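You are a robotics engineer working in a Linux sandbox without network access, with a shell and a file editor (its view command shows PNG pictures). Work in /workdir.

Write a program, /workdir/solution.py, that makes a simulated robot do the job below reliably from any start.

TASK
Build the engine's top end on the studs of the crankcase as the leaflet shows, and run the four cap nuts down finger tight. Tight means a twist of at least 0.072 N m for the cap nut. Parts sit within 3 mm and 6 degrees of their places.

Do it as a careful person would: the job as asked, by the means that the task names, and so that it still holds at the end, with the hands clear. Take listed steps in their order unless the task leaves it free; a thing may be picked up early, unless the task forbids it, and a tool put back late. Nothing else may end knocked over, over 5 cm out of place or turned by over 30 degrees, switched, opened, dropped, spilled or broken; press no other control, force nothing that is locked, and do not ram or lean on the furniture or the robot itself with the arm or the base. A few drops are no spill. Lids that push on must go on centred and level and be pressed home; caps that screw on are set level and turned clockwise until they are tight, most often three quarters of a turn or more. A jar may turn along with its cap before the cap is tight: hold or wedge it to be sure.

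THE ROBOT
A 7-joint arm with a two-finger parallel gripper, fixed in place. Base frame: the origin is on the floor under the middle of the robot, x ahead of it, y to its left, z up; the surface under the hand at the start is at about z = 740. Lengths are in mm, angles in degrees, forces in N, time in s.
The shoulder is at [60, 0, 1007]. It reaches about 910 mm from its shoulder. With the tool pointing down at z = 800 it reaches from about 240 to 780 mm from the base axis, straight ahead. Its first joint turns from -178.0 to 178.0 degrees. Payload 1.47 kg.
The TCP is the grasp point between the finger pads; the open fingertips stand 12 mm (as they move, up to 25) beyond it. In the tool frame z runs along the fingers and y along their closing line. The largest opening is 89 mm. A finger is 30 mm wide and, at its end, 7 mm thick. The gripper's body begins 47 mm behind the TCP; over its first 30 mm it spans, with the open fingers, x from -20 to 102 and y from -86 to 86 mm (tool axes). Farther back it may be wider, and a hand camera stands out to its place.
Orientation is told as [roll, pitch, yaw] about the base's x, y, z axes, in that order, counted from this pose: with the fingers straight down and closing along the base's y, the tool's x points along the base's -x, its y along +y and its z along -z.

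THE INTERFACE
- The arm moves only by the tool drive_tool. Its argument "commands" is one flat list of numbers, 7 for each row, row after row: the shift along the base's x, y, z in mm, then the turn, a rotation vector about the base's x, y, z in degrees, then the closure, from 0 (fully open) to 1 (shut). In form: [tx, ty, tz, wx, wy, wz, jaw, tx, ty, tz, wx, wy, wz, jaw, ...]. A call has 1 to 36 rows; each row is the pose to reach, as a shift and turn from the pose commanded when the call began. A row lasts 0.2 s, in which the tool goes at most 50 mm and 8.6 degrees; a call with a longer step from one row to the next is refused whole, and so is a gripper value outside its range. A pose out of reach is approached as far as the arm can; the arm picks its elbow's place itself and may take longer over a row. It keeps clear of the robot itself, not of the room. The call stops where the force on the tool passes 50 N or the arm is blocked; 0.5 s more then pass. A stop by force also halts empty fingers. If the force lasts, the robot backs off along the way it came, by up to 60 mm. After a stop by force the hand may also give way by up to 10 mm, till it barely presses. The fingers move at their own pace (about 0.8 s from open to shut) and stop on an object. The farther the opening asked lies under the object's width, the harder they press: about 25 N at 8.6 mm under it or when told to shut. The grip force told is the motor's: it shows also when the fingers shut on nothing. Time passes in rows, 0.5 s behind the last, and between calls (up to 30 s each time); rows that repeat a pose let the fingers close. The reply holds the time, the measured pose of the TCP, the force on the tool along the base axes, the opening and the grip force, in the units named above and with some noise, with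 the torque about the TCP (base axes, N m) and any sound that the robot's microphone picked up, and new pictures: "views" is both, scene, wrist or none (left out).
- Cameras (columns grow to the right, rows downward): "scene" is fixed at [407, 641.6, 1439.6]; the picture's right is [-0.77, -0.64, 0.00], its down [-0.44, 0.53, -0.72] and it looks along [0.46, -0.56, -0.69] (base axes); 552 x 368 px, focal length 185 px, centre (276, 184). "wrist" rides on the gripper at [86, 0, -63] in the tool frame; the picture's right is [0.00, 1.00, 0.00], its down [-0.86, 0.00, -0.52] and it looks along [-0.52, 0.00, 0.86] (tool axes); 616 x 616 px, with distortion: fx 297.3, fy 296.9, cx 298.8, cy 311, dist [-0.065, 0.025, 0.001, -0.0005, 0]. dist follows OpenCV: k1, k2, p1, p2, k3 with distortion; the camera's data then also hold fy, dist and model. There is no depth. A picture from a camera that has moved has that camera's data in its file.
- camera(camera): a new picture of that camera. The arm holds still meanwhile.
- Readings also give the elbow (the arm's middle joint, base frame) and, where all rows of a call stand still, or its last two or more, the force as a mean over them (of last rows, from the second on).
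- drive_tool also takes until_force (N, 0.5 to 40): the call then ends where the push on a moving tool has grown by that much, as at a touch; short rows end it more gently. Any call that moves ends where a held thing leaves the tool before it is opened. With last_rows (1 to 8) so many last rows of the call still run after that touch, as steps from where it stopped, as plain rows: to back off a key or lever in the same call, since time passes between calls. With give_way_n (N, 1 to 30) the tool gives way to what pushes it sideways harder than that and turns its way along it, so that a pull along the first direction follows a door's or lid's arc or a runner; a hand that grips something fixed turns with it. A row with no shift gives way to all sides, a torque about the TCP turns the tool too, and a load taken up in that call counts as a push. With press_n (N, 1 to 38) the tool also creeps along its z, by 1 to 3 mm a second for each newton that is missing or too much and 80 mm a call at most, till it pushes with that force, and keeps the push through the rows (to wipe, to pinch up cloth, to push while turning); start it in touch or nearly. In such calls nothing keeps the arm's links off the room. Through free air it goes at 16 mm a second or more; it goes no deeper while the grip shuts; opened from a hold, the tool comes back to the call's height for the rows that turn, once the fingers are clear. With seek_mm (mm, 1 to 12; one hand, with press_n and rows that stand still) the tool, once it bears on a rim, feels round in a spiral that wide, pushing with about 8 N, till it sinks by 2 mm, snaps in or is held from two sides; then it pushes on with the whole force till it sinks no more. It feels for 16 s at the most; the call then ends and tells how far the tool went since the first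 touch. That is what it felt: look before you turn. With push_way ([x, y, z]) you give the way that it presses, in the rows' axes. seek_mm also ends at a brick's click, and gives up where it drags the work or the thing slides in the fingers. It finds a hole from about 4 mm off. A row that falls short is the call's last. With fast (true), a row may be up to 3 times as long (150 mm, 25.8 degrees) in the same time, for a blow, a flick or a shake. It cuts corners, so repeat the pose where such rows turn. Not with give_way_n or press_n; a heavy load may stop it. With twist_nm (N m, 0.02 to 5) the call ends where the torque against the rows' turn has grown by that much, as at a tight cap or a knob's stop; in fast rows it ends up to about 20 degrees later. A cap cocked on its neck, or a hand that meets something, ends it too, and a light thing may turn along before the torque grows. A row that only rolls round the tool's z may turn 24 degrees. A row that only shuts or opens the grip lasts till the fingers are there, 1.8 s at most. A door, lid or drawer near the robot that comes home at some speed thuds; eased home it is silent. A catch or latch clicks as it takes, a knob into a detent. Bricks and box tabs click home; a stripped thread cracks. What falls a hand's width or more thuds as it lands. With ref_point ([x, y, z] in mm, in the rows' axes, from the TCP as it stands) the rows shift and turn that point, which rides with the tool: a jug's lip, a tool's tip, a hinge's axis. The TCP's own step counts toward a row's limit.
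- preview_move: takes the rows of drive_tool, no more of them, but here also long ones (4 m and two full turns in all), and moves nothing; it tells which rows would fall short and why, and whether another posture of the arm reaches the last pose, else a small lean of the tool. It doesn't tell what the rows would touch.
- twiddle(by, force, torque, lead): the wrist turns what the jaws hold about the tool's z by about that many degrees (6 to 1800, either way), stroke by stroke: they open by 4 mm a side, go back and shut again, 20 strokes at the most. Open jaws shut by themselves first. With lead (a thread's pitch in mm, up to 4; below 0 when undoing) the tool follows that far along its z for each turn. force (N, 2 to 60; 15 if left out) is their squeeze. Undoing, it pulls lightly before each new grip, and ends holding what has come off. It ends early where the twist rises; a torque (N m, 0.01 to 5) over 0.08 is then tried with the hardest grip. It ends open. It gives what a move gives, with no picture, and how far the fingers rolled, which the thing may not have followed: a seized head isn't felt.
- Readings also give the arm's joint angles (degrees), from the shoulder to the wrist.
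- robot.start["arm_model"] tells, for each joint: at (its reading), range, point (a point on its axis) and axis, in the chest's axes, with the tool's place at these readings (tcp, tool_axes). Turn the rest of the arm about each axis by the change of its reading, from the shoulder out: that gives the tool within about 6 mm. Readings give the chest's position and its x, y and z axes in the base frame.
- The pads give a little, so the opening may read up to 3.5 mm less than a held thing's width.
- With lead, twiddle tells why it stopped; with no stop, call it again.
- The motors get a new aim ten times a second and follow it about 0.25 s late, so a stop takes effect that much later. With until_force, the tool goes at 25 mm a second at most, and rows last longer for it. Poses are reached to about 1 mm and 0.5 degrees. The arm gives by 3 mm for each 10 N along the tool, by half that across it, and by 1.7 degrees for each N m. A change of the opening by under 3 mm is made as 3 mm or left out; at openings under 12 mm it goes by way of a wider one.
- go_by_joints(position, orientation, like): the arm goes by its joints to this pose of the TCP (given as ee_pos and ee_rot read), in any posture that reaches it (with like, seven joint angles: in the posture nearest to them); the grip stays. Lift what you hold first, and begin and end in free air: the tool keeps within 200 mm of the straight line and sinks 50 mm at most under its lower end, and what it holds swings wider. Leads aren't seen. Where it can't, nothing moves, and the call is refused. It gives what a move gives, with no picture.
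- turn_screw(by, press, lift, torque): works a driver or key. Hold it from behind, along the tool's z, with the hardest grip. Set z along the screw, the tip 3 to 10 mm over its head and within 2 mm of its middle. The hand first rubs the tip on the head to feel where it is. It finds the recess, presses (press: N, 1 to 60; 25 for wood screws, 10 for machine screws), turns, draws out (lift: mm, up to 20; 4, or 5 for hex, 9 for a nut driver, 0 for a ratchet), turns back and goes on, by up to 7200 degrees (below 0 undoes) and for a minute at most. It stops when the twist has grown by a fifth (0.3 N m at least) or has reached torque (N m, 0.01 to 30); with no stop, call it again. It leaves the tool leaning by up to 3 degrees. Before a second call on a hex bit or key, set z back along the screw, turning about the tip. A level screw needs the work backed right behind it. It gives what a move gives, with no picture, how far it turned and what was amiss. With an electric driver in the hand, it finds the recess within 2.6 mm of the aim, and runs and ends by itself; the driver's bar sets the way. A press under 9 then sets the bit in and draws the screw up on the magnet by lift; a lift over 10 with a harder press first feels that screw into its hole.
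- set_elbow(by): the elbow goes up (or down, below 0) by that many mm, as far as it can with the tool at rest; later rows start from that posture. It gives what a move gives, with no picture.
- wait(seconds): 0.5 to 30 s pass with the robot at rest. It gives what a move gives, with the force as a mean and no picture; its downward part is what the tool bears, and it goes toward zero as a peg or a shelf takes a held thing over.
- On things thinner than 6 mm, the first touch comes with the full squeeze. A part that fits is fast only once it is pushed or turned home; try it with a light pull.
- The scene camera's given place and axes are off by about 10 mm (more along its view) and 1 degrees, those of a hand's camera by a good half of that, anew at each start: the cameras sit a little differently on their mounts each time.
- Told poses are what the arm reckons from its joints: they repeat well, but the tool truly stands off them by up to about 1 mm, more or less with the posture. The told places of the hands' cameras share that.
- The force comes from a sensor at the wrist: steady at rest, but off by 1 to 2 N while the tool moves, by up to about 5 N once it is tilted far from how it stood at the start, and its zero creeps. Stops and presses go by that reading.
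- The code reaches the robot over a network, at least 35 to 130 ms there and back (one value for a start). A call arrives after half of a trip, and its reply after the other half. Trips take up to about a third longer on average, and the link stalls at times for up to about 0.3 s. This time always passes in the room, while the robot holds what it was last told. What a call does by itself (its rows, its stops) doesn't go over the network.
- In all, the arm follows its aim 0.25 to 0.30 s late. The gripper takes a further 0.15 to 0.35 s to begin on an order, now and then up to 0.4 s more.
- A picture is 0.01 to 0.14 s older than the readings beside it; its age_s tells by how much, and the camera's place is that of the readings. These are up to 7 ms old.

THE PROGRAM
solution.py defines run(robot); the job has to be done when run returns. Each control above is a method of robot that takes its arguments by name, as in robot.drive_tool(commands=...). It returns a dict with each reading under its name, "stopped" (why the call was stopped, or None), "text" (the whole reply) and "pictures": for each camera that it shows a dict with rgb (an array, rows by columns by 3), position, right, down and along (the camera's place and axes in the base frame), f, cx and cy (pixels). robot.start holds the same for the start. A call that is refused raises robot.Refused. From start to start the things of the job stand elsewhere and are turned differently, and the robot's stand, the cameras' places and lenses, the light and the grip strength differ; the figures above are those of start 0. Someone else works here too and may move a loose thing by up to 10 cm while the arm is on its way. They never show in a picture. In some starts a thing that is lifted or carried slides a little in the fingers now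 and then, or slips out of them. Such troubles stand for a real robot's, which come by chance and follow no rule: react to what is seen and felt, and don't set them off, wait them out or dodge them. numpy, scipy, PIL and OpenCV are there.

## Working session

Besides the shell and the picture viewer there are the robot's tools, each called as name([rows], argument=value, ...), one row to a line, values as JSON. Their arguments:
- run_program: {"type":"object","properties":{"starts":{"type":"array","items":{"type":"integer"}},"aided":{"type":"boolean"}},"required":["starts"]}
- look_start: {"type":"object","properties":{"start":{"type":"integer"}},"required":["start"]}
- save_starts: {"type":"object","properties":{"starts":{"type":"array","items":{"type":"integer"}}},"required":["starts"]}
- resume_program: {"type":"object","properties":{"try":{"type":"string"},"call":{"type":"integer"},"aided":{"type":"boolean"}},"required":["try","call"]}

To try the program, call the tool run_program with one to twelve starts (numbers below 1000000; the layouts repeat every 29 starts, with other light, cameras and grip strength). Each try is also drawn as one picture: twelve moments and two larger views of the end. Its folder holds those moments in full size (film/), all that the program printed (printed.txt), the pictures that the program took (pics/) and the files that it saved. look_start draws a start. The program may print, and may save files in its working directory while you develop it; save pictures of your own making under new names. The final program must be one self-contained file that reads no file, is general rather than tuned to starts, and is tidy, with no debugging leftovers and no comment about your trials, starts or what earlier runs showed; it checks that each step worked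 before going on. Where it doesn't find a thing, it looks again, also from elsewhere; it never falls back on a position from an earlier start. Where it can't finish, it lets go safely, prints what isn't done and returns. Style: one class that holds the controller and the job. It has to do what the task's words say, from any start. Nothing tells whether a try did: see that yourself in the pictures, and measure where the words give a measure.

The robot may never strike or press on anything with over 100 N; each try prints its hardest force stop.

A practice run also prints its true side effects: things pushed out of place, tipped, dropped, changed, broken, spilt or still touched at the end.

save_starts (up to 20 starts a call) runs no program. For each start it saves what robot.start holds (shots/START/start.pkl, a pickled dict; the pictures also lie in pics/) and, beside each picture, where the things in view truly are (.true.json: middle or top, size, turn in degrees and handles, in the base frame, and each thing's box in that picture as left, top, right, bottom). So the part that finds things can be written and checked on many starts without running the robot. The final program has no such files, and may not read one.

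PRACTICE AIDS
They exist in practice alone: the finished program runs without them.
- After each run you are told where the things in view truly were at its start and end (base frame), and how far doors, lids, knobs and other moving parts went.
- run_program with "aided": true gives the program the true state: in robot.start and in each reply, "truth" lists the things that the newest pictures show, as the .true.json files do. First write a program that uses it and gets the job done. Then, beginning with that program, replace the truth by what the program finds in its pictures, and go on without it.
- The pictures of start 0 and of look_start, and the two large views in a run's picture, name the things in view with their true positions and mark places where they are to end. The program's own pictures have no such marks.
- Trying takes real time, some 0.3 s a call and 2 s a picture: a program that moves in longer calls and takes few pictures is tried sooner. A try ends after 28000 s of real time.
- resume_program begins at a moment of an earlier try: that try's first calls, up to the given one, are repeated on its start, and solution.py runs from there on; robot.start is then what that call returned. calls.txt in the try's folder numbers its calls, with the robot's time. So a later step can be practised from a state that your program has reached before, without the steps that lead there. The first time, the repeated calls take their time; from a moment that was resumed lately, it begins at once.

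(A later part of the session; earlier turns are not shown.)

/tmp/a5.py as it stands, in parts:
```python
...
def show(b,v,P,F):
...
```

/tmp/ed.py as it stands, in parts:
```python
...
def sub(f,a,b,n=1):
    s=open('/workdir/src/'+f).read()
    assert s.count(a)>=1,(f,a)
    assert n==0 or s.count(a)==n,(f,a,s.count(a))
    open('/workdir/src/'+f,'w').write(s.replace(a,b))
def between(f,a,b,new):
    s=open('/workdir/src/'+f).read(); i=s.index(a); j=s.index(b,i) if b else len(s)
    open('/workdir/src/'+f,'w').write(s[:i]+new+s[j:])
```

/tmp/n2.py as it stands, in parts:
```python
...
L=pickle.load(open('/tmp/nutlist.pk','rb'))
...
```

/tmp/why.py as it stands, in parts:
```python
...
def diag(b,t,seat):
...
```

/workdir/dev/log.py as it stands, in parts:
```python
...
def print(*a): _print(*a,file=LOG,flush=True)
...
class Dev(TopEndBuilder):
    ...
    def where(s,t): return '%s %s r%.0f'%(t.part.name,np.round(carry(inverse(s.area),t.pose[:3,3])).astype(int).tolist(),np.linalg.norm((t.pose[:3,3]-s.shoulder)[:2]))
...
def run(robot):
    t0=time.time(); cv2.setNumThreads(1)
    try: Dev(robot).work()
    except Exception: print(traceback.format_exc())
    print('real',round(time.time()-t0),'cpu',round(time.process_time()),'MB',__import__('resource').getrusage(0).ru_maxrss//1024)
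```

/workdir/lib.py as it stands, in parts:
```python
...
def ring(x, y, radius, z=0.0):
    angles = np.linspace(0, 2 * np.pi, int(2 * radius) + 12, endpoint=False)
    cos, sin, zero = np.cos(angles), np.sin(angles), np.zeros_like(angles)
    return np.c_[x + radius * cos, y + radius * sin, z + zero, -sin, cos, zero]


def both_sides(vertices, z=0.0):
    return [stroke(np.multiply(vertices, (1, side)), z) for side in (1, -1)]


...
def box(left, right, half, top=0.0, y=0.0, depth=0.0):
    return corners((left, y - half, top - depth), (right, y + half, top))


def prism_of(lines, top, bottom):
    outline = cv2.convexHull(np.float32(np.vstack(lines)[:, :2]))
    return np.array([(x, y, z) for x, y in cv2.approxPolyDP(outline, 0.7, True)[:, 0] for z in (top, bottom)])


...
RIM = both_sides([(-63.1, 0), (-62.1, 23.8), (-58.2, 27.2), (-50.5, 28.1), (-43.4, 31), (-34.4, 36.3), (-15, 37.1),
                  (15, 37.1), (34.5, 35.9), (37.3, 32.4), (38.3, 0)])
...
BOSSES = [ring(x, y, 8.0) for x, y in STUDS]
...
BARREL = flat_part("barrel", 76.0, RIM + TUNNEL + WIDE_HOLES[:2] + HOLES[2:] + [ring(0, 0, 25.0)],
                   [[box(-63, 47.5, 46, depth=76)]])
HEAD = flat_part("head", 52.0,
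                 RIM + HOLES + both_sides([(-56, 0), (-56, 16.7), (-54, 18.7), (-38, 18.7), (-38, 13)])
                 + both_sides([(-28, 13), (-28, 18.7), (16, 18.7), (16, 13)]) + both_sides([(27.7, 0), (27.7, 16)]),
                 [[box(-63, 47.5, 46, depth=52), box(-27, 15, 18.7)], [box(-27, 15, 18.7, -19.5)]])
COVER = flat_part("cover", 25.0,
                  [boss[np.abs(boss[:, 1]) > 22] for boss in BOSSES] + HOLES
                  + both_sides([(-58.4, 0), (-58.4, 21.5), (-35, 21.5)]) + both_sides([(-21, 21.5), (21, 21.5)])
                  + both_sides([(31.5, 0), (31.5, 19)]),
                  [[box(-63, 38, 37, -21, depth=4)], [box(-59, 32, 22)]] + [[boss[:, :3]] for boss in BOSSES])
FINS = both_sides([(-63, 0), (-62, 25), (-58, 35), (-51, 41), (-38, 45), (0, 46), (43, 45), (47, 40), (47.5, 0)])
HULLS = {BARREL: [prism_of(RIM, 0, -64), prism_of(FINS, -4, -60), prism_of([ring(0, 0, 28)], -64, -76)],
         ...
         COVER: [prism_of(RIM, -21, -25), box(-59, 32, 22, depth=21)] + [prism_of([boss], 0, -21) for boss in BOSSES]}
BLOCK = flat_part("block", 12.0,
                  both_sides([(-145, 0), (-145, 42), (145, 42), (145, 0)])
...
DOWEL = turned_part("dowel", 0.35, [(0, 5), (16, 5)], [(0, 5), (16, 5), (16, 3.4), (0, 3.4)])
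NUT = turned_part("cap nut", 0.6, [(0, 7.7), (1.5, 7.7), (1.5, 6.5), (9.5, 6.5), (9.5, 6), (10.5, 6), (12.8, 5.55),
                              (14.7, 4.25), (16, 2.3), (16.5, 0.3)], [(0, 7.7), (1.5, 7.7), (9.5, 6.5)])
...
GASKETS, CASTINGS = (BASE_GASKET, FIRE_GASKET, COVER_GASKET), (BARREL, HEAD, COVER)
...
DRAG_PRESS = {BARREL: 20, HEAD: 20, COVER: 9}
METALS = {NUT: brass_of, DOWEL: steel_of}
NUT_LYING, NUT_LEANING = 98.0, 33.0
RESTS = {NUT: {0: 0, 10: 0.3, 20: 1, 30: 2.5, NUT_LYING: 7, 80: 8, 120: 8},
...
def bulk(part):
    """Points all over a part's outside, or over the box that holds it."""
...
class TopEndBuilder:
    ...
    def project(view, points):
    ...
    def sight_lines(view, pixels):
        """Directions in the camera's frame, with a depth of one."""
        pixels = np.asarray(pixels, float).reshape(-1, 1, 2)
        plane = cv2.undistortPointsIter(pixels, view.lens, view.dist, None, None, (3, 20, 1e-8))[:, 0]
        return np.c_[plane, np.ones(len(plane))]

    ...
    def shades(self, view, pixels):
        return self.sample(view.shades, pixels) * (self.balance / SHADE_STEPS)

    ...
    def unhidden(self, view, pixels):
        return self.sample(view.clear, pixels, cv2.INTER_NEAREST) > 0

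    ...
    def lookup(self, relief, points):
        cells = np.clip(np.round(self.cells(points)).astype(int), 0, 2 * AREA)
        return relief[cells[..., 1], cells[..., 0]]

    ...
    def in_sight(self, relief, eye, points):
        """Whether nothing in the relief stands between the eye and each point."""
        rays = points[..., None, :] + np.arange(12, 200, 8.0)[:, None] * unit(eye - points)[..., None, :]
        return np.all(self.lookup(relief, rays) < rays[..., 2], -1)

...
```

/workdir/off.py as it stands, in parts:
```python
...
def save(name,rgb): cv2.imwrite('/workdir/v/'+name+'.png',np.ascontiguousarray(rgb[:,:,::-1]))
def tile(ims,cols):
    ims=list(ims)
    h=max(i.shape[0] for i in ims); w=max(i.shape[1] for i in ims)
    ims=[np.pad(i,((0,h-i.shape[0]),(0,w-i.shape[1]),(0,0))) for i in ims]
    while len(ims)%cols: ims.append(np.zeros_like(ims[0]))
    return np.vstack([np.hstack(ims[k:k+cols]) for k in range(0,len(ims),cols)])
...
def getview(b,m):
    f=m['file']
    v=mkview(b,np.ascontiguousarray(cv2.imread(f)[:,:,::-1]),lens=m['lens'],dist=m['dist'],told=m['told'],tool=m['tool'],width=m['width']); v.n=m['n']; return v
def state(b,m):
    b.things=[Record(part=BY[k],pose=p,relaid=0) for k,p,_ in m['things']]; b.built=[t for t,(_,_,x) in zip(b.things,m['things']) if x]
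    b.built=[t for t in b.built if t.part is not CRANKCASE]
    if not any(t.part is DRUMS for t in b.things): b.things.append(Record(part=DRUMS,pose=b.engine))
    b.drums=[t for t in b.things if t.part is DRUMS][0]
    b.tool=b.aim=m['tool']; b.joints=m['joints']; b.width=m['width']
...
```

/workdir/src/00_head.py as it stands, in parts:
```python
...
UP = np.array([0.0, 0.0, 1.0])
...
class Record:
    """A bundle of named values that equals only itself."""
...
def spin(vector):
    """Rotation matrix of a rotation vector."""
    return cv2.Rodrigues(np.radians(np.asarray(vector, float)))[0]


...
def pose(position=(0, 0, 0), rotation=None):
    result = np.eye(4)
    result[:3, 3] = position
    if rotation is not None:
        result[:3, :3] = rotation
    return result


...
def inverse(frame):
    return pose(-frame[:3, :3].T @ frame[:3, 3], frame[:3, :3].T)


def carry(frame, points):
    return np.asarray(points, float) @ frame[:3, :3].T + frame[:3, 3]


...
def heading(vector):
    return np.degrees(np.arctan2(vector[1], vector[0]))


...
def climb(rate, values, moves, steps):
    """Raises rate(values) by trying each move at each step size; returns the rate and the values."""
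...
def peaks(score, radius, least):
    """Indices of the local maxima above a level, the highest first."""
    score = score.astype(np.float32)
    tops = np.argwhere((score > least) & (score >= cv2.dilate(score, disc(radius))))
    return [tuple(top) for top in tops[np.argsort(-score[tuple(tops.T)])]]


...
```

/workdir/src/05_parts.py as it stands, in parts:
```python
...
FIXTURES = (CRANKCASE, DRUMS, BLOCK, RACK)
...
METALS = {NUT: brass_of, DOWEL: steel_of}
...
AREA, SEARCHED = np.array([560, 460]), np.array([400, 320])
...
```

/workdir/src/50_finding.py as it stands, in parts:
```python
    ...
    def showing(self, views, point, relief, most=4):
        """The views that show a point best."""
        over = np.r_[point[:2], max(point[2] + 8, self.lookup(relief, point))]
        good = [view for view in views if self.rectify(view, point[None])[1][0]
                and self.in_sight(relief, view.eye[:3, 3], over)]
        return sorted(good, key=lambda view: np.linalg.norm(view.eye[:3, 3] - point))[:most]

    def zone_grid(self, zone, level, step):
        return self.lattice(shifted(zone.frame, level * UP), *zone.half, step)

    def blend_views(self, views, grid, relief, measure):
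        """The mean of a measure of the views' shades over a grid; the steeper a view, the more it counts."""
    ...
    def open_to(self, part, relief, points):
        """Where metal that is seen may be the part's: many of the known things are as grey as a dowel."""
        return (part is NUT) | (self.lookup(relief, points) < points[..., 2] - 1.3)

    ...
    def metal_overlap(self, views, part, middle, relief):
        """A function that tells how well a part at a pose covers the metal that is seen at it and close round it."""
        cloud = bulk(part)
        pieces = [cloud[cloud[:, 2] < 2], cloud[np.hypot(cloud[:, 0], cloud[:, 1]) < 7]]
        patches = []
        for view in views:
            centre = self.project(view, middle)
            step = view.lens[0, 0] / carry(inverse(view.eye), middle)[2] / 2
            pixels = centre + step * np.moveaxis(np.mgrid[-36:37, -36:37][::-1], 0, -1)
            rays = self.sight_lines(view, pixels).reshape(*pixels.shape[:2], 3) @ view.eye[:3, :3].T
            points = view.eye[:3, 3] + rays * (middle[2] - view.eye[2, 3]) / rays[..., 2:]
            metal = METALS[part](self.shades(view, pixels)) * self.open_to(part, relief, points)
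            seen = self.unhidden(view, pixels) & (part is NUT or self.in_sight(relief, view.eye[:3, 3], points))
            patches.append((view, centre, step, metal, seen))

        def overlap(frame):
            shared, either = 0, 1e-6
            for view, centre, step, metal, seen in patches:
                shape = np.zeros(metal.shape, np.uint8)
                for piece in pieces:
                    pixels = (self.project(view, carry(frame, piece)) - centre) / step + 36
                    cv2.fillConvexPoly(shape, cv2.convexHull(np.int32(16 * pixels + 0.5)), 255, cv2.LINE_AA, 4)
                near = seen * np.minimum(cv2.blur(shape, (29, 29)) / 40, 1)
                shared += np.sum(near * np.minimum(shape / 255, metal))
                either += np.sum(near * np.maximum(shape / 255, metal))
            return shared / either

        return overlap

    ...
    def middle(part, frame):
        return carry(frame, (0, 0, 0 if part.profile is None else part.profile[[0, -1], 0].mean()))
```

```bash
cd /workdir; cat off.py; cat /tmp/a5.py; cat dev/restore.py dev/log.py; cat src/40_edges.py | head -60
```

```text
import pickle,glob,sys,time,importlib
from lib import *
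import lib
def _setarea(s,k,v):
    object.__setattr__(s,k,v)
    if k=='area' and v is not None: object.__setattr__(s,'to_cells',shifted(inverse(v),(*AREA,740.)))
TopEndBuilder.__setattr__=_setarea
def mkview(b,rgb,**k):
    v=b.develop(b.expose(rgb,**k)); v.rgb=rgb; return v
np.set_printoptions(precision=2,suppress=True,linewidth=200)
from mont import mont
def load(n):
    f=sorted(glob.glob('/workdir/runs/*_start%d/survey.pk'%n))[-1]
    D=pickle.load(open(f,'rb'))
    class R: start=D['start']; Refused=RuntimeError
    b=TopEndBuilder(R); b.mount=D['mount']; b.told_axes=D['told_axes']; b.V=D['V']; b.TR=D['TR']; b.E=D['E']; b.m0=D['m0']
    b.V=[mkview(b,v.rgb,lens=v.lens,dist=v.dist,told=v.told,tool=v.tool,width=v.width) for v in b.V]
    b.balance_colours(b.V[4:])
    return b
def have(): return sorted({int(f.split('start')[1].split('/')[0]) for f in glob.glob('/workdir/runs/*/survey.pk')})
def save(name,rgb): cv2.imwrite('/workdir/v/'+name+'.png',np.ascontiguousarray(rgb[:,:,::-1]))
def tile(ims,cols):
    ims=list(ims)
    h=max(i.shape[0] for i in ims); w=max(i.shape[1] for i in ims)
    ims=[np.pad(i,((0,h-i.shape[0]),(0,w-i.shape[1]),(0,0))) for i in ims]
    while len(ims)%cols: ims.append(np.zeros_like(ims[0]))
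    return np.vstack([np.hstack(ims[k:k+cols]) for k in range(0,len(ims),cols)])
def oldview(b,f):
    D=pickle.load(open(f,'rb')); p=D['pic']
    told=Rotation.from_matrix(np.array([p['right'],p['down'],p['along']]).T).as_matrix()
    tool=pose(D['ee_pos'],Rotation.from_euler('xyz',D['ee_rot'],degrees=True).as_matrix()@TOOL_DOWN)
    lens=np.array([[p['f'],0,p['cx']],[0,p['fy'],p['cy']],[0,0,1]])
    return b.develop(Record(rgb=np.ascontiguousarray(p['rgb']),lens=lens,dist=np.array(p['dist'],float),told=pose(tool[:3,3],told),tool=tool,width=D['width']))
def rect(b,v,F,hx,hy,step=.2,grid=10):
    P=b.lattice(F,hx,hy,step); im=b.sample(v.rgb,b.project(v,P),cv2.INTER_CUBIC).copy()
    if grid:
        for x in np.arange(-(hx//grid)*grid,hx,grid):
            for y in np.arange(-(hy//grid)*grid,hy,grid): cv2.circle(im,(int(round((x+hx)/step)),int(round((y+hy)/step))),2 if x or y else 4,(0,255,255),-1)
    return im[::-1]
def draw(b,v,P,im=None,col=(255,0,255),sc=1):
    im=cv2.resize(v.rgb,None,fx=sc,fy=sc,interpolation=cv2.INTER_CUBIC) if im is None else im
    for p in b.project(v,P):
        cv2.circle(im,tuple(np.round(((p+.5)*sc-.5)*16).astype(int).tolist()),12,col,-1,cv2.LINE_AA,4)
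    return im
NAMES={'base gasket':(BASE_GASKET,12.4),'fire ring gasket':(FIRE_GASKET,12.4),'cover gasket':(COVER_GASKET,12.4),'new cylinder barrel':(BARREL,7.9),'new cylinder head':(HEAD,7.9),'finned cam cover':(COVER,12.4)}
def truepose(t):
    return flat(*t['centre'][:2],t['foot_top_z'][1],t['yaw'])@pose((NAMES[t['name']][1],0,0))
class Plot:
    def __init__(s,x0,x1,y0,y1,w=500,h=400,g=.2):
        s.r=(x0,x1,y0,y1); s.im=np.full((h,w,3),255,np.uint8); s.w,s.h=w,h
        for x in np.arange(np.ceil(x0/g)*g,x1,g): a=s.p(x,y0); cv2.line(s.im,(a[0],0),(a[0],h),(220,)*3); cv2.putText(s.im,'%.1f'%x,(a[0],h-3),0,.35,(0,0,0))
        for y in np.arange(np.ceil(y0/g)*g,y1,g): a=s.p(x0,y); cv2.line(s.im,(0,a[1]),(w,a[1]),(220,)*3); cv2.putText(s.im,'%.1f'%y,(0,a[1]),0,.35,(0,0,0))
    def p(s,x,y): x0,x1,y0,y1=s.r; return int((x-x0)/(x1-x0)*s.w),int((y1-y)/(y1-y0)*s.h)
    def dots(s,X,Y,c):
        for x,y in zip(X,Y): cv2.circle(s.im,s.p(x,y),1,c,-1)
PARTS={'base gasket':BASE_GASKET,'fire ring gasket':FIRE_GASKET,'cover gasket':COVER_GASKET,'new cylinder barrel':BARREL,'new cylinder head':HEAD,'finned cam cover':COVER,'hollow dowel':DOWEL,'cap nut':NUT,'new camshaft':CAMSHAFT,'dowel block':BLOCK,'gasket rest':RACK}
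def truecentre(b,t):
    if t.part.profile is not None: return b.middle(t.part,t.pose)
    off={BARREL.name:7.9,HEAD.name:7.9,BLOCK.name:0,RACK.name:0}.get(t.part.name,12.4)
    return carry(t.pose,(-off,0,-t.part.height/2))
def compare(b,t,TR):
    c=truecentre(b,t); T=[q for q in TR if PARTS.get(q['name']) is t.part]
    if not T: return None,None
    q=min(T,key=lambda q:np.linalg.norm(q['centre']-c)); return c-q['centre'],q
BY={p.name:p for p in list(PARTS.values())+[CRANKCASE,DRUMS]}
def run(name):
    d=sorted(glob.glob('/workdir/runs/%s'%name))[-1]
    D=pickle.load(open(d+'/meta.pk','rb'))
    class R: start=D['start']; Refused=RuntimeError
    b=TopEndBuilder(R); b.mount,b.told_axes,b.area,b.engine=D['mount'],D['told_axes'],D['area'],D['engine']; b.M=D['meta']; b.dir=d
    for m,f in zip(b.M,sorted(glob.glob(d+'/pics/*_wrist.png'),key=lambda f:int(f.split('/')[-1].split('_')[0]))[1:]): m['file']=f
    b.ground,b.bench_top=pickle.load(open(d+'/ground.pk','rb'))
    b.balance_colours([getview(b,m) for m in b.M[:12]])
    return b
def getview(b,m):
    f=m['file']
    v=mkview(b,np.ascontiguousarray(cv2.imread(f)[:,:,::-1]),lens=m['lens'],dist=m['dist'],told=m['told'],tool=m['tool'],width=m['width']); v.n=m['n']; return v
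def state(b,m):
    b.things=[Record(part=BY[k],pose=p,relaid=0) for k,p,_ in m['things']]; b.built=[t for t,(_,_,x) in zip(b.things,m['things']) if x]
    b.built=[t for t in b.built if t.part is not CRANKCASE]
    if not any(t.part is DRUMS for t in b.things): b.things.append(Record(part=DRUMS,pose=b.engine))
    b.drums=[t for t in b.things if t.part is DRUMS][0]
    b.tool=b.aim=m['tool']; b.joints=m['joints']; b.width=m['width']
def crop(b,v,P,half=40,size=300):
    c=b.project(v,np.asarray(P,float)); st=v.lens[0,0]/carry(inverse(v.eye),P)[2]*2*half/size
    px=c+st*(np.moveaxis(np.mgrid[:size,:size][::-1],0,-1)-size/2)
    im=b.sample(v.rgb,px,cv2.INTER_CUBIC).copy()
    def dots(Q,col=(255,0,255)):
        for p in (b.project(v,Q)-c)/st+size/2: cv2.circle(im,tuple(np.round(p*16).astype(int).tolist()),10,col,-1,cv2.LINE_AA,4)
    return im,dots
import sys; sys.path.insert(0,'/workdir')
from off import *
ims=[]
def show(b,v,P,F):
    c=carry(F,(-8,0,-P.height/2)); half=90; size=320
    cc=b.project(v,c); st=v.lens[0,0]/carry(inverse(v.eye),c)[2]*2*half/size
    px=cc+st*(np.moveaxis(np.mgrid[:size,:size][::-1],0,-1)-size/2)
    im=b.sample(v.rgb,px).copy(); g=np.repeat(np.uint8(255*casting_of(b.shades(v,px)))[...,None],3,2).copy()
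    for h in HULLS[P]:
        p=cv2.convexHull(np.int32((b.project(v,carry(F,h))-cc)/st+size/2))
        cv2.polylines(im,[p],True,(255,0,255)); cv2.polylines(g,[p],True,(255,0,255))
    return [im,g]
if __name__=='__main__':
  for name in ('054_start177','054_start185'):
    b=run(name)
    for P in (BARREL,HEAD):
        L=[m for m in b.M if m['tag']=='locate' and m['info'][0]==P.name]
        F=[m for m in b.M if m['tag']=='confirm' and m['info'][0]==P.name][0]['info'][1]
        ims+=show(b,getview(b,L[0]),P,F)
  b=run('044_start133'); L=[m for m in b.M if m['n']>326 and m['tag']=='scan'][:12]
  c=np.array([472,135,799.]); V=[getview(b,m) for m in L]
  V=sorted([v for v in V if b.rectify(v,c[None])[1][0]],key=lambda v:np.linalg.norm(b.project(v,c)-(308,250)))
  for s in (1,-1):
    F=pose(c,spin((0,0,138))@spin((90*s,0,0)))@pose((7.9,0,38))
    for v in V[:2]: ims+=show(b,v,BARREL,F)
  save('a',tile(ims,4))

def restore(b,name,n):
    D=pickle.load(open('/workdir/runs/%s/meta.pk'%name,'rb')); b.mount,b.told_axes,b.area,b.engine=D['mount'],D['told_axes'],D['area'],D['engine']
    b.arm=TopEndBuilder(Record(start=D['start'])).arm; b.shoulder=b.arm.points[0]
    b.to_cells=shifted(inverse(b.area),(*AREA,740.))
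    b.ground,b.bench_top=pickle.load(open('/workdir/runs/%s/ground.pk'%name,'rb')); BY={p.name:p for p in list(TRUE)+[CRANKCASE,DRUMS]}
    m=[m for m in D['meta'] if m['n']<=n][-1]; b.things=[Record(part=BY[k],pose=p,relaid=0) for k,p,_ in m['things']]; b.built=[t for t,(_,_,x) in zip(b.things,m['things']) if x and t.part is not CRANKCASE]
    if not any(t.part is DRUMS for t in b.things): b.things.append(Record(part=DRUMS,pose=b.engine))
    b.drums=[t for t in b.things if t.part is DRUMS][0]
    pickle.dump((b.ground,b.bench_top),open('ground.pk','wb')); b.jaw=max(0,1-b.width/FULL_OPEN); b.scans=1; b.snap(); b.balance_colours([b.expose(cv2.imread(f)[:,:,::-1]) for f in sorted(__import__('glob').glob('/workdir/runs/%s/pics/*_wrist.png'%name))[4:12]])
def which(robot,runs):
    import glob
    for f in sorted(glob.glob('/workdir/runs/%s_start*/meta.pk'%runs)):
        if np.allclose(pickle.load(open(f,'rb'))['start']['ee_pos'],robot.start['ee_pos'],atol=.5): return f.split('/')[-2]


import pickle, time, traceback, json, os, sys
T0=time.time()
LOG=open("log.txt","w")
_print=print
np.set_printoptions(precision=1,suppress=True,linewidth=200)
def print(*a): _print(*a,file=LOG,flush=True)
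class Spy:
    def __init__(s,robot): s.r=robot; s.start=robot.start; s.Refused=robot.Refused; s.n=0; s.calls=open('moves.txt','w')
    def __getattr__(s,name):
        f=getattr(s.r,name)
        def g(**k):
            s.n+=1; r=f(**k); o={a:b for a,b in k.items() if a!='commands'}
            _print(s.n,name,len(k.get('commands',[]))//7,o,'t',r.get('t'),r.get('ee_pos'),r.get('ee_rot'),'F',r.get('mean force',r.get('wrist_force')),'w',r.get('gripper_width'),r.get('gripper_force'),'q',r.get('joint angles'),file=s.calls,flush=True)
            snd=[(a,b) for a,b in r.items() if 'sound' in a and b]
            if r.get('stopped') or snd or 'seek_mm' in k or name=='twiddle':
                extra={a:b for a,b in r.items() if a not in ('t','ee_pos','ee_rot','wrist_force','ft_torque','gripper_width','gripper_force','joint angles','elbow','text','pictures','truth','stopped','mean force') and not a.startswith('chest')}
                print('      #%d %s z%.1f F%s w%.1f'%(s.n,name[:5],r['ee_pos'][2],r['wrist_force'],r['gripper_width']),str(r.get('stopped'))[:150],extra or '')
                _print(r['text'],file=s.calls,flush=True)
            return r
        return g
TRUE={BASE_GASKET:('base gasket',12.4),FIRE_GASKET:('fire ring gasket',12.4),COVER_GASKET:('cover gasket',12.4),BARREL:('new cylinder barrel',7.9),HEAD:('new cylinder head',7.9),COVER:('finned cam cover',12.4),DOWEL:('hollow dowel',0),NUT:('cap nut',0),CAMSHAFT:('new camshaft',0),BLOCK:('dowel block',0),RACK:('gasket rest',0)}
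class Dev(TopEndBuilder):
    tag=''
    def __init__(s,robot):
        s.meta=[]; s.truth=[]
        super().__init__(Spy(robot))
    def say(s,*a): print('%4.0f'%s.reply['t'],*a)
    def snap(s):
        v=super().snap(); s.truth=s.reply.get('truth') or []; v.n=s.robot.n
        s.meta.append(dict(n=s.robot.n,tag=s.tag,told=v.told,tool=v.tool,width=v.width,lens=v.lens,dist=v.dist,truth=s.truth,joints=s.joints,
             held=s.held and (s.held.thing.part.name,s.held.grip),things=[(t.part.name,t.pose,t in s.built) for t in s.things],info=getattr(s,'info',None)))
        s.dump(); return v
    def dump(s):
        pickle.dump(dict(meta=s.meta,mount=s.mount,told_axes=s.told_axes,area=s.area,engine=s.engine,start={k:v for k,v in s.robot.start.items() if k!='pictures'}),open('meta.pk','wb'))
    def err(s,part,F):
        if part not in TRUE: return ''
        name,off=TRUE[part]; c=s.middle(part,F) if part.profile is not None else carry(F,(-off,0,-part.height/2))
        T=[t for t in s.truth if t['name']==name]
        if not T: return ''
        t=min(T,key=lambda t:np.linalg.norm(c-t['centre']))
        return 'true-est %s tilt %s/%.0f'%(s.engine[:3,:3].T@(t['centre']-c),t.get('tilt'),angle_between(F[:3,2],UP))+(' yaw %.1f'%wrap(t['yaw']-heading(F[:3,0] if part.profile is None else F[:3,2])) if part not in(DOWEL,NUT) else '')
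    def where(s,t): return '%s %s r%.0f'%(t.part.name,np.round(carry(inverse(s.area),t.pose[:3,3])).astype(int).tolist(),np.linalg.norm((t.pose[:3,3]-s.shoulder)[:2]))
    def survey(s):
        s.tag='survey'; super().survey(); s.say('engine',s.engine[:3,3],round(heading(s.engine[:3,0]),2)); return True
    def calibrate(s,V):
        n=super().calibrate(V); s.say('cal',n); return n
    def take_stock(s,V):
        super().take_stock(V); s.say('stock',' '.join('%s%.2f'%(t.part.name[0]+t.part.name[-1],t.score) for t in s.things if t not in s.built and hasattr(t,'score')))
        pickle.dump((s.ground,s.bench_top),open('ground.pk','wb'))
    def scan(s):
        s.tag='scan'; return super().scan()
    def locate(s,t):
        s.tag='locate'; s.info=(t.part.name,t.pose); old=t.pose; super().locate(t); s.say('  locate',s.where(t),'moved %.1f'%gap(old,t.pose)[0],s.err(t.part,t.pose))
    def take(s,t,g):
        s.tag='confirm'; s.info=(t.part.name,t.pose)
        s.say('  take',t.part.name,'lean %.0f roll %.0f open %.0f cost %.1f'%(-np.degrees(np.arcsin(g.tool[2,0])),np.degrees(np.arcsin(g.tool[2,1])),g.opening,g.cost),'seat' if g.seats else 'PARK','TUCKED' if abs(g.start[2,3]-g.tool[2,3]-25)>.01 else '')
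        super().take(t,g); s.say('  held w%.1f'%s.width)
    def weigh(s,V,p,g,r):
        t=super().weigh(V,p,g,r)
        if s.tag=='confirm': s.say('  confirm %.2f'%t.score,s.middle(p,t.pose)-s.middle(p,g),s.err(p,g))
        return t
    def find_fitted(s,V,p,seat):
        sc,F=super().find_fitted(V,p,seat); s.say('  fitted %.2f'%sc,s.engine[:3,:3].T@(s.middle(p,F)-s.middle(p,seat)),'tilt %.1f'%angle_between(F[:3,2],seat[:3,2])); return sc,F
    def dragging(s,t):
        T,d=super().dragging(t); s.say('  DRAG',s.where(t),d,T[2,:2]); return T,d
    def shut_in(s,t):
        r=super().shut_in(t)
        if r: s.say('shut in',s.where(t))
        return r
    def swing(s,g,q):
        r=super().swing(g,q)
        if not r: s.say('  swing refused')
        return r
    def inspect(s):
        s.tag='inspect'; g=s.held.grip; p=s.held.thing.part
        if p.profile is not None and s.width<40: s.snap()
        super().inspect(); h=s.held.grip
        s.say('  inspect',h[:3,3]-g[:3,3],turn_of(h@inverse(g)),s.err(p,s.tool@h))
    def lower(s,e,h):
        super().lower(e,h); s.say('  lowered to %+.1f'%(s.tool[2,3]-h),s.force)
    def put_down(s):
        t=s.held.thing; super().put_down(); s.say('  parked',s.where(t))
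    def examine(s,p,seat):
        s.tag='sits'; s.info=(p.name,seat); r=super().examine(p,seat); s.say('  examined',None if r is None else s.sits(Record(part=p,pose=r),seat),s.err(p,seat)); return r
    def rub(s,rows,press,*a,**k):
        p=carry(inverse(s.engine),s.tool[:3,3]); super().rub(rows,press,*a,**k); s.say('  rubbed',p,'->',carry(inverse(s.engine),s.tool[:3,3]),s.force)
    def roll_out(s,t,T,pinch,stroke):
        s.say('  ROLL',carry(inverse(s.engine),t.pose[:3,3]),carry(inverse(s.engine),T[:3,3]),np.linalg.norm(stroke).round(1)); super().roll_out(t,T,pinch,stroke)
    def shake_down(s,t,seat):
        s.say('  SHAKE'); super().shake_down(t,seat)
    def pressing(s,t,seat):
        T=super().pressing(t,seat); s.say('  pressing z %.1f lean %.0f'%(T[2,3],-np.degrees(np.arcsin(T[2,0])))); return T
    def run_down(s,h):
        super().run_down(h); s.say('  tight at %+.1f'%(s.tool[2,3]-h))
    def recheck_nuts(s):
        s.say('== recheck #%d'%s.robot.n); super().recheck_nuts()
    def install(s,p,seat):
        s.say('==',p.name,'#%d'%s.robot.n,'real %.0f'%(time.time()-T0)); super().install(p,seat)
def run(robot):
    t0=time.time(); cv2.setNumThreads(1)
    try: Dev(robot).work()
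    except Exception: print(traceback.format_exc())
    print('real',round(time.time()-t0),'cpu',round(time.process_time()),'MB',__import__('resource').getrusage(0).ru_maxrss//1024)

    # ------------------------------------------------------------------ fitting outlines to pictures

    def nearest_edges(self, view, points, tangents, reach):
        """For each outline point: the edge's pixel across the outline, its normal and its weight."""
        pixels = self.project(view, points)
        along = unit(self.project(view, points + 0.5 * tangents) - pixels)
        normals = along[:, ::-1] * (1, -1)
        offsets = np.arange(-reach - 1, reach + 1.1, 0.5)
        probes = pixels[:, None] + offsets[:, None] * normals[:, None]
        profile = sum(self.shades(view, probes + side * along[:, None]) for side in (-1, 0, 1)) / 3
        slope = np.linalg.norm(profile[:, 2:] - profile[:, :-2], axis=-1)
        before, here, after = slope[:, :-2], slope[:, 1:-1], slope[:, 2:]
        peaks = np.where((here >= before) & (here > after), here, 0)
        best = np.argmax(peaks * np.exp(-(offsets[2:-2] / reach) ** 2), 1)
        before, here, after, peak = (a[np.arange(len(best)), best] for a in (before, here, after, peaks))
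        found = offsets[2:-2][best] + 0.25 * (after - before) / np.maximum(2 * here - before - after, 1e-6) * (peak > 0)
        visible = self.unhidden(view, probes[:, [0, -1]]).all(1)
        weights = visible * peak ** 2 / (peak ** 2 + 0.15 ** 2)
        return pixels + found[:, None] * normals, normals, weights, visible

    def fit(self, views, outline, slack, reaches):
        """Adjusts values, from zero, until outline(values, view) lies on the pictures' edges.

        `slack` tells how far each value may be off. Returns the values and the
        share of the visible outline that lies on an edge.
        """
        slack = np.array(slack, float)
        values, share = np.zeros(len(slack)), 0.0
        for reach in reaches:
            rows, misses, weights, shown = [], [], [], 0
            for view in views:
                points, tangents = outline(values, view)
                targets, normals, weight, visible = self.nearest_edges(view, points, tangents, reach)
                pixels = self.project(view, points)
                rows.append(np.stack([np.sum((self.project(view, outline(values + step, view)[0]) - pixels) * normals, 1)
                                      for step in 0.01 * np.diag(slack)], 1) / 0.01)
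                misses.append(np.sum((targets - pixels) * normals, 1))
                weights.append(weight)
                shown += visible.sum()
            rows, misses, weights = np.vstack(rows), np.concatenate(misses), np.concatenate(weights)
            change = np.zeros(len(values))
            for scale in np.array([1, 0.6, 0.4, 0.25, 0.25, 0.25]) * reach:
                trust = weights / (1 + ((misses - rows @ change) / scale) ** 2) ** 2
                normal = rows.T @ (rows * trust[:, None]) + np.eye(len(values))
                change = np.linalg.solve(normal, rows.T @ (trust * misses) - values / slack)
            values = values + change * slack
            share = np.sum(weights * (np.abs(misses - rows @ change) < 1)) / max(shown, 20)
        return values, share

    @staticmethod
    def lines_of(part, eye):
        """Points and tangents of the lines that a part shows to an eye, all in the part's frame."""
        if part.profile is None:
            return part.lines
        lines = [part.lines]
        for (z0, r0), (z1, r1) in zip(part.profile, part.profile[1:]):
            if z1 > z0:
                count = int((z1 - z0) / 1.2) + 1
                parts = (np.arange(count) + 0.5) / count
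```

```bash
cd /workdir; cp -r src /tmp/src_ctx13a; cat > /tmp/e1.py <<'E'
import sys; sys.path.insert(0,'/tmp')
from ed import *
between('05_parts.py','FINS = both_sides','BLOCK = flat_part','')
sub('05_parts.py','METALS = {NUT: brass_of, DOWEL: steel_of}\n','''METALS = {NUT: brass_of, DOWEL: steel_of, **dict.fromkeys(CASTINGS, casting_of)}
FINS = both_sides([(-63, 0), (-62, 25), (-58, 35), (-51, 41), (-38, 45), (0, 46), (43, 45), (47, 40), (47.5, 0)])
HULLS = {BARREL: [prism_of(RIM, 0, -64), prism_of(FINS, -4, -60), prism_of([ring(0, 0, 28)], -64, -76)],
         HEAD: [prism_of(RIM, 0, -52), prism_of(FINS, -9, -46)],
         COVER: [prism_of(RIM, -21, -25), box(-59, 32, 22, depth=21)] + [prism_of([boss], 0, -21) for boss in BOSSES],
         DOWEL: DOWEL.solids[0],
         NUT: [NUT.solids[0][0][NUT.solids[0][0][:, 2] < 2], NUT.solids[0][0][NUT.solids[0][0][:, 2] > 2]]}
''')
E
python - <<'E'
import sys; sys.path.insert(0,'/workdir')
from lib import *
c=bulk(NUT); print(len(c), np.unique(np.round(np.c_[c[:,2],np.hypot(c[:,0],c[:,1])],1),axis=0))
E
cat /tmp/ed.py; ls runs | tail -30; grep -l "has left the fingers" runs/*/log.txt | while read f; do grep -H "the \(barrel\|head\|cover\) has left" $f; done
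```

```text
223 [[ 0.   7.7]
 [ 1.5  6.5]
 [ 1.5  7.7]
 [ 9.5  6. ]
 [ 9.5  6.5]
 [10.5  6. ]
 [12.8  5.5]
 [12.8  5.6]
 [14.7  4.2]
 [16.   2.3]
 [16.5  0.3]]
import re
def sub(f,a,b,n=1):
    s=open('/workdir/src/'+f).read()
    assert s.count(a)>=1,(f,a)
    assert n==0 or s.count(a)==n,(f,a,s.count(a))
    open('/workdir/src/'+f,'w').write(s.replace(a,b))
def between(f,a,b,new):
    s=open('/workdir/src/'+f).read(); i=s.index(a); j=s.index(b,i) if b else len(s)
    open('/workdir/src/'+f,'w').write(s[:i]+new+s[j:])
045_start132
046_start127
047_start127
048_start127
049_start127
050_start156
050_start158
050_start20
050_start21
050_start22
050_start23
050_start24
050_start25
050_start26
050_start27
050_start28
051_start26
052_start27
053_start27
054_start166
054_start167
054_start171
054_start172
054_start175
054_start177
054_start183
054_start185
054_start189
054_start192
054_start193
runs/028_start0/log.txt:the barrel has left the fingers; trying again
runs/033_start1/log.txt:the head has left the fingers; trying again
runs/036_start12/log.txt:<run_path>.Mishap: the cover has left the fingers
runs/042_start89/log.txt:the head has left the fingers; trying again
runs/044_start130/log.txt:the cover has left the fingers; trying again
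runs/044_start133/log.txt:the barrel has left the fingers; trying again
runs/050_start25/log.txt:the head has left the fingers; trying again
runs/050_start28/log.txt:the cover has left the fingers; trying again
runs/050_start28/log.txt:the cover has left the fingers; trying again
runs/054_start172/log.txt:the barrel has left the fingers; trying again
runs/054_start172/log.txt:the cover has left the fingers; trying again
runs/054_start185/log.txt:the head has left the fingers; trying again
```

```bash
cd /workdir; cat > /tmp/e1.py <<'E'
import sys; sys.path.insert(0,'/tmp')
from ed import *
between('05_parts.py','FINS = both_sides','BLOCK = flat_part','')
sub('05_parts.py','METALS = {NUT: brass_of, DOWEL: steel_of}\n','''METALS = {NUT: brass_of, DOWEL: steel_of, **dict.fromkeys(CASTINGS, casting_of)}
FINS = both_sides([(-63, 0), (-62, 25), (-58, 35), (-51, 41), (-38, 45), (0, 46), (43, 45), (47, 40), (47.5, 0)])
HULLS = {BARREL: [prism_of(RIM, 0, -64), prism_of(FINS, -4, -60), prism_of([ring(0, 0, 28)], -64, -76)],
         HEAD: [prism_of(RIM, 0, -52), prism_of(FINS, -9, -46)],
         COVER: [prism_of(RIM, -21, -25), box(-59, 32, 22, depth=21)] + [prism_of([boss], 0, -21) for boss in BOSSES]}
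TOPPLES = [spin(turn) for turn in ((90, 0, 0), (-90, 0, 0), (0, 90, 0), (0, -90, 0), (180, 0, 0), (0, 0, 0))]
''')
between('50_finding.py','        cloud = bulk(part)\n        pieces','        def overlap(frame)','''        cloud, large = bulk(part), part in CASTINGS
        pieces = HULLS[part] if large else [cloud[cloud[:, 2] < 2], cloud[np.hypot(cloud[:, 0], cloud[:, 1]) < 7]]
        level, grain = (self.bench, 2.8) if large else (middle[2], 0.5)
        patches = []
        for view in views:
            centre = self.project(view, middle)
            step = grain * view.lens[0, 0] / carry(inverse(view.eye), middle)[2]
            pixels = centre + step * np.moveaxis(np.mgrid[-36:37, -36:37][::-1], 0, -1)
            rays = self.sight_lines(view, pixels).reshape(*pixels.shape[:2], 3) @ view.eye[:3, :3].T
            points = view.eye[:3, 3] + rays * (level - view.eye[2, 3]) / rays[..., 2:]
            metal = METALS[part](self.shades(view, pixels)) * self.open_to(part, relief, points)
            seen = self.unhidden(view, pixels) & (part is NUT or self.in_sight(relief, view.eye[:3, 3], points))
            patches.append((view, centre, step, metal, seen))

''')
sub('50_finding.py','shared, either = 0, 1e-6','shared, either = 0, 200 * large + 1e-6')
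sub('50_finding.py','return (part is NUT) | (self.lookup','return (part is not DOWEL) | (self.lookup')
E
python /tmp/e1.py
cat > src/52_toppled.py <<'E'

    def screens(self, without):
        """A relief of what hides a casting or is as grey as one: the tall things, and all beyond the bench."""
        relief = self.relief([without])
        return np.where((relief > self.bench + 23) | (self.bench_top == 0), relief + 20, np.float32(self.bench))

    def detect_toppled(self, views, part, zone, count=1, anew=None):
        """Looks for a casting that has fallen over, by its silhouette."""
        screens, grid, found = self.screens(anew), self.zone_grid(zone, part.height / 2, 4), []
        metal = self.blend_views(views, grid, screens, casting_of) * (self.lookup(screens, grid) == self.bench)
        for top in peaks(cv2.GaussianBlur(metal, (0, 0), 6), 15, 0.35)[:3]:
            if len(near := self.showing(views, grid[top], screens)) > 1:
                score, frame = self.fit_silhouette(near, part, grid[top], screens)
                found.append(Record(part=part, pose=frame, score=score, relaid=0))
        return sorted((thing for thing in found if thing.score > 0.6), key=lambda thing: -thing.score)[:count]

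    def fit_silhouette(self, views, part, middle, screens):
        """Tries each face of a casting downward, then lets the best fits tilt as they would on something low."""
        overlap, cloud = self.metal_overlap(views, part, middle, screens), np.vstack(HULLS[part])

        def placed(rotation, values):
            rotation = spin(values[3:]) @ rotation
            turned = cloud @ rotation.T
            foot = np.r_[(turned.min(0) + turned.max(0))[:2] / 2, turned[:, 2].min()]
            return pose(np.r_[middle[:2], self.bench] + values[:3] - foot, rotation)

        def tried(rotation, values, moves, steps):
            def rate(trial):
                return overlap(placed(rotation, trial)) - max(-trial[2], trial[2] - 12, 0) / 100

            return *climb(rate, values, np.diag([1, 1, 1, 1.3, 1.3, 1.3])[moves], steps), rotation

        fits = [tried(spin(yaw * UP) @ topple, np.zeros(6), [0, 1, 5], (10, 5))
                for topple in TOPPLES for yaw in range(0, 360, 45)]
        fits = [tried(rotation, values, slice(None), (6, 4, 3, 2, 1, 1))
                for _, values, rotation in sorted(fits, key=first)[-10:]]
        self.fits = sorted([(score, placed(rotation, values)) for score, values, rotation in fits], key=first)[::-1]
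        score, values, rotation = max(fits, key=first)
        return score, placed(rotation, values)
E
./mk.sh log.py; cat > /tmp/t1.py <<'E'
import sys; sys.path.insert(0,'/workdir'); sys.path.insert(0,'/tmp')
from off import *
from a5 import show
ims=[]
for name,n,P in (('044_start133',326,BARREL),('054_start185',493,HEAD)):
    b=run(name); L=[m for m in b.M if m['n']>n and m['tag']=='scan']
    for k in (0,12):
        M=L[k:k+8]; V=[getview(b,m) for m in M]; state(b,M[0]); 
        b.things=[t for t in b.things if t.part in FIXTURES or t in b.built or t.part in CASTINGS]
        t0=time.time(); f=b.detect_toppled(V,P,Record(frame=b.area,half=SEARCHED),3); print(name,k,[t.part.name for t in b.things],time.time()-t0)
        for t in f: print(round(t.score,3),carry(t.pose,(-8,0,-P.height/2)),t.pose[2,:3],heading(t.pose[:3,2]))
        for s,F in b.fits[:5]: print('   ',round(s,3),carry(F,(-8,0,-P.height/2)),F[2,:3],round(heading(F[:3,2])))
        if f:
            for v in b.showing(V,f[0].pose[:3,3],b.screens(None))[:2]: ims+=show(b,v,P,f[0].pose)
save('a',tile(ims,4))
E
python /tmp/t1.py
```

```text
044_start133 0 ['crankcase', "the crankcase's round ends", 'block', 'rack', 'head', 'cover', 'dowel', 'dowel', 'base gasket'] 4.628032922744751
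0.786 [474.24 135.13 790.4 ] [-0.05  1.    0.05] 49.48962617429661
    0.385 [228.01 215.49 795.49] [-1.  0.  0.] 45
    0.379 [226.91 217.52 785.94] [ 0.03  1.   -0.  ] 44
    0.361 [215.27 228.23 785.97] [ 0. -1.  0.] 45
    0.356 [235.4  225.07 795.49] [-1.  0.  0.] -134
    0.352 [234.18 227.37 785.97] [ 0. -1.  0.] -134
044_start133 12 ['crankcase', "the crankcase's round ends", 'dowel', 'dowel', 'base gasket', 'block', 'rack', 'head', 'cover'] 5.438221216201782
0.736 [470.84 136.48 789.69] [-0.05  1.    0.06] 51.067332364384136
    0.492 [1001.63  218.34  786.74] [ 0.04 -1.   -0.02] -135
    0.491 [1010.7  209.2  786.9] [ 0.05 -1.   -0.02] -135
    0.475 [1013.89  206.46  786.93] [0.03 1.   0.  ] -135
    0.461 [1001.03  218.04  797.52] [-1.   -0.04 -0.02] -135
    0.46 [1030.28  199.53  782.31] [-0.07  0.05 -1.  ] -12
054_start185 0 ['crankcase', "the crankcase's round ends", 'dowel', 'dowel', 'base gasket', 'barrel', 'block', 'rack', 'cover', 'dowel', 'dowel', 'fire ring gasket'] 1.3097000122070312
0.86 [ 239.11 -450.25  787.26] [-0.04 -1.    0.01] 69.97836138067808
    0.86 [ 239.11 -450.25  787.26] [-0.04 -1.    0.01] 70
    0.859 [ 239.31 -450.3   787.69] [-0.03 -1.    0.01] 70
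    0.858 [ 239.82 -450.28  788.44] [-0.07 -1.   -0.01] 71
    0.853 [ 239.43 -450.26  788.6 ] [-0.07  1.   -0.01] -111
    0.853 [ 239.34 -450.37  788.43] [-0.07  1.    0.01] -110
054_start185 12 ['crankcase', "the crankcase's round ends", 'dowel', 'dowel', 'base gasket', 'barrel', 'dowel', 'dowel', 'fire ring gasket', 'block', 'rack', 'cover'] 1.1031663417816162
0.86 [ 240.15 -450.45  788.62] [ 0.05 -1.   -0.02] 71.77518482436471
    0.86 [ 240.15 -450.45  788.62] [ 0.05 -1.   -0.02] 72
    0.859 [ 239.44 -450.45  788.41] [ 0.03 -1.   -0.02] 71
    0.859 [ 240.38 -450.45  789.2 ] [ 0.01 -1.   -0.02] 72
    0.858 [ 239.25 -450.33  788.18] [0.06 1.   0.02] -107
    0.857 [ 239.96 -450.27  789.3 ] [0.1  0.99 0.03] -108
```

View /workdir/v/a.png

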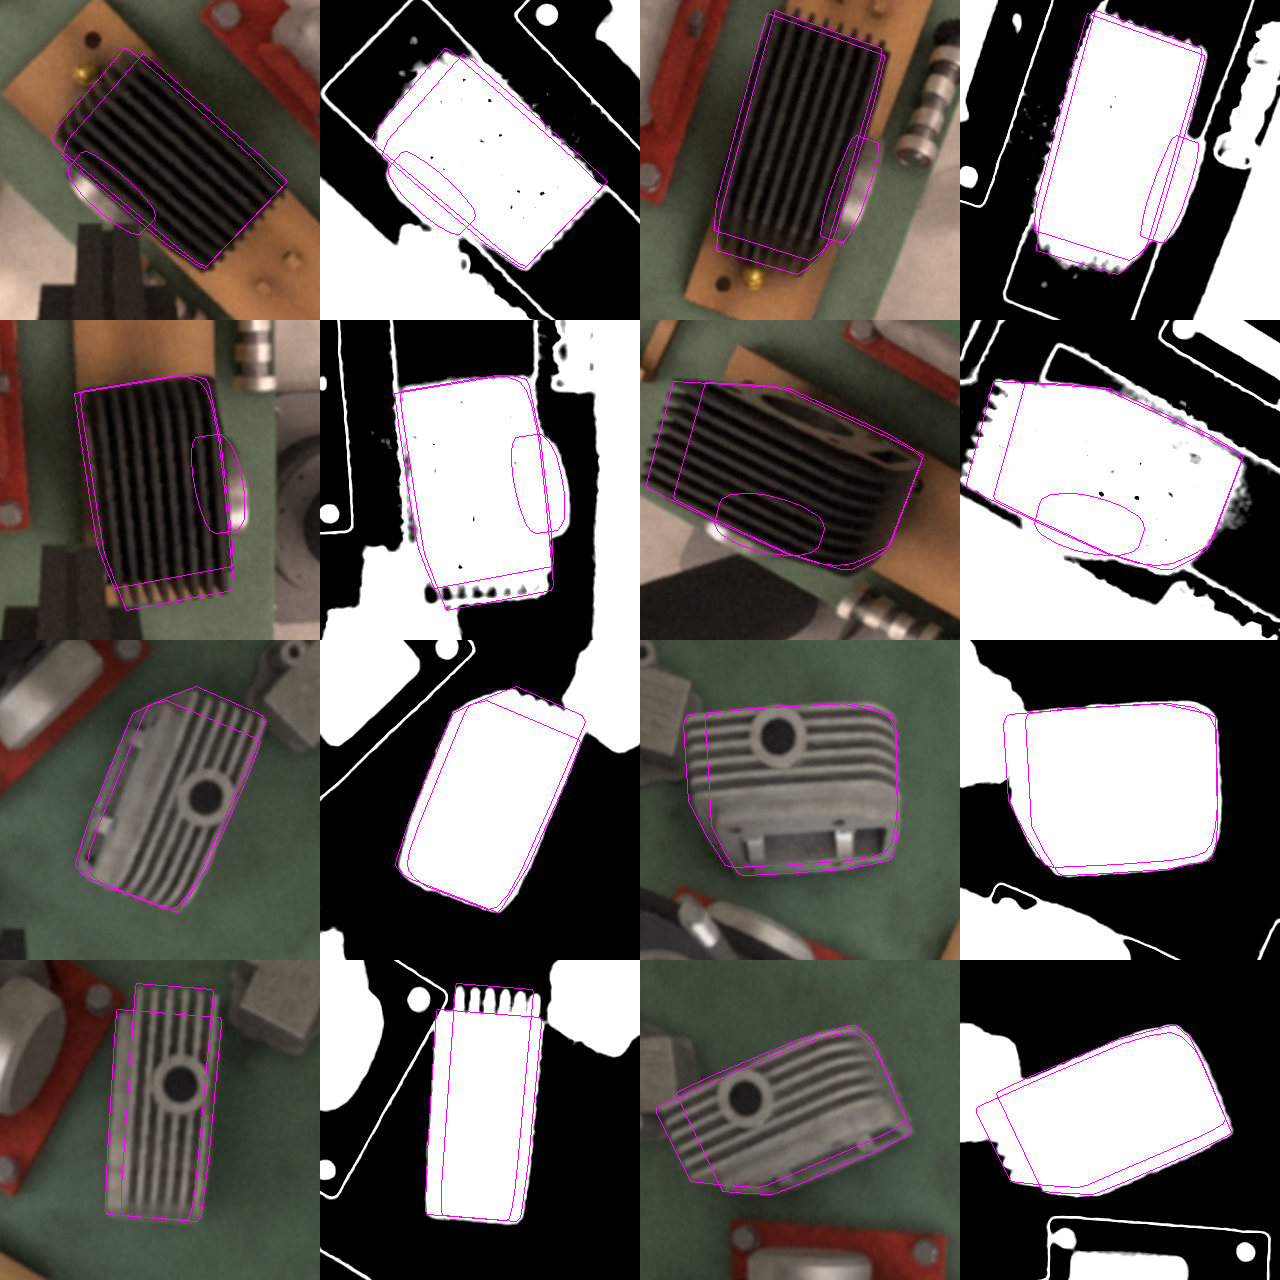

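```bash
cd /workdir; sed -n 1,62p src/65_dragging.py; sed -n 60,90p src/40_edges.py
```

```text
    # ------------------------------------------------------------------ drawing a thing out of a tight place

    def touches(self, chart, thing):
        """Costs and poses of the shut hand with its fingertips on a thing's top; the cheapest first."""
        top = np.r_[self.middle(thing.part, thing.pose)[:2], carry(thing.pose, bulk(thing.part))[:, 2].max()]
        tops = carry(thing.pose, TOUCH_SPOTS[thing.part]) if thing.part in TOUCH_SPOTS else [top]
        options = []
        for side, lean, roll in itertools.product(range(0, 360, 15), (0, 10, -10, 20, -20, -30, -45), range(-24, 25, 8)):
            rotation = attitude(side, lean, roll)
            for top, spot in itertools.product(tops, itertools.product((-13, 0, 13), (-5, 0, 5))):
                lowest = rotation[2, :2] @ spot + np.abs(rotation[2, :2]) @ (13, 5) < 0.1
                if lowest or thing.part in (DOWEL, NUT) and np.hypot(lean, roll) < 25:
                    tool = pose(top, rotation) @ pose(-np.r_[spot, tip_reach(0)])
                    if self.leeway(chart, tool, 0, 0) > 1:
                        tight = CRAMPED[self.room(chart, tool, [0])] + sum(gap(tool, old)[0] < 8 for old in self.failed)
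                        options.append((np.hypot(lean, roll) / 8 + np.linalg.norm(spot) / 15 + tight, tool))
        return sorted(options, key=first)

    def slides(self, thing):
        """The shifts that are open to a thing; first those that end in the open and within easy reach."""
        relief, middle = self.relief([thing]), self.middle(thing.part, thing.pose)
        cloud = carry(thing.pose, bulk(thing.part))
        foot, core = cloud[:, 2].min(), middle + 0.6 * (cloud - middle)
        room = cv2.distanceTransform(np.uint8(relief < foot + 18), cv2.DIST_L2, 5)
        step = max(foot + 3.5, self.lookup(relief, core).max())
        options = []
        for way in range(0, 360, 10):
            for length in range(3, 41 if thing.part.profile is not None else 91, 3):
                shift = length * bearing(way)
                under = self.lookup(relief, core + shift)
                if under.max() > step or not self.lookup(self.bench_top, core + 1.3 * shift).all():
                    break
                far = max(np.linalg.norm((middle + shift - self.shoulder)[:2]) - 650, 0)
                cost = far / 3 + length / 10 + 4 * (under.min() < foot - 4) - min(self.lookup(room, core + shift).min(), 40)
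                options.append((cost, shift))
        return [shift for _, shift in sorted(options, key=first)]

    def dragging(self, thing):
        """The hand's pose and the shift for a drag; if possible one after which the thing can be taken."""
        def awkwardness(touch):
            cost, tool = touch
            ahead = carry(tool, tip_reach(0) * UP) - self.middle(thing.part, thing.pose)
            return cost + 8 * abs(tool[:3, 2] @ unit(shift)) + (thing.part not in CASTINGS) * ahead @ unit(shift) / 5

        chart, plans = self.chart([thing]), []
        usable = (touch for touch in self.touches(chart, thing) if self.reachable(chart, touch[1], 0))
        touches = list(itertools.islice(usable, 60))
        for shift in self.slides(thing):
            if any(np.linalg.norm(shift - other) < 0.35 * np.linalg.norm(shift) for _, other in plans):
                continue
            for _, tool in sorted(touches, key=awkwardness):
                if all(self.leeway(chart, shifted(tool, part * shift), 0, 0) > 0 for part in (0.33, 0.67, 1)) \
                        and self.reachable(chart, shifted(tool, shift), 0):
                    plans.append((tool, shift))
                    if self.choose(Record(part=thing.part, pose=shifted(thing.pose, shift), relaid=0), None, [thing]):
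                        return plans[-1]
                    break
            if len(plans) > 5:
                break
        if not plans:
            self.doubtful.append(self.middle(thing.part, thing.pose))
                parts = (np.arange(count) + 0.5) / count
                z, radius, slope = z0 + parts * (z1 - z0), r0 + parts * (r1 - r0), (r1 - r0) / (z1 - z0)
                cosine = (radius + slope * (eye[2] - z)) / np.hypot(eye[0], eye[1])
                z, radius, cosine = (a[np.abs(cosine) < 1] for a in (z, radius, cosine))
                for side in (-1, 1):
                    angle = np.arctan2(eye[1], eye[0]) + side * np.arccos(cosine)
                    points = np.c_[radius * np.cos(angle), radius * np.sin(angle), z]
                    normals = np.c_[np.cos(angle), np.sin(angle), np.full(len(z), -slope)]
                    lines.append(np.c_[points, unit(np.cross(normals, eye - points))])
        lines = np.vstack(lines)
        probes = lines[:, None, :3] + np.arange(1.0, 30, 1.5)[:, None] * unit(eye - lines[:, :3])[:, None]
        inside = np.hypot(probes[..., 0], probes[..., 1]) + 0.1 < np.interp(probes[..., 2], *part.profile.T, 0, 0)
        return lines[~inside.any(1)]

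    def fit_part(self, views, part, guess, slack, reaches=(8, 5, 3, 2, 2), axes=None):
        """The part's pose near a guess, and the share of its outline that the pictures bear out.

        `slack` holds three shifts and three turns along `axes`, the base's if none are given.
        """
        axes = np.eye(3) if axes is None else axes[:3, :3]
        lines = {id(view): self.lines_of(part, carry(inverse(guess), view.eye[:3, 3])) for view in views}

        def placed(values):
            return pose(guess[:3, 3] + axes @ values[:3], spin(axes @ values[3:]) @ guess[:3, :3])

        def outline(values, view):
            frame, own = placed(values), lines[id(view)]
            return carry(frame, own[:, :3]), own[:, 3:] @ frame[:3, :3].T

        values, share = self.fit(views, outline, slack, reaches)
        return placed(values), share
```

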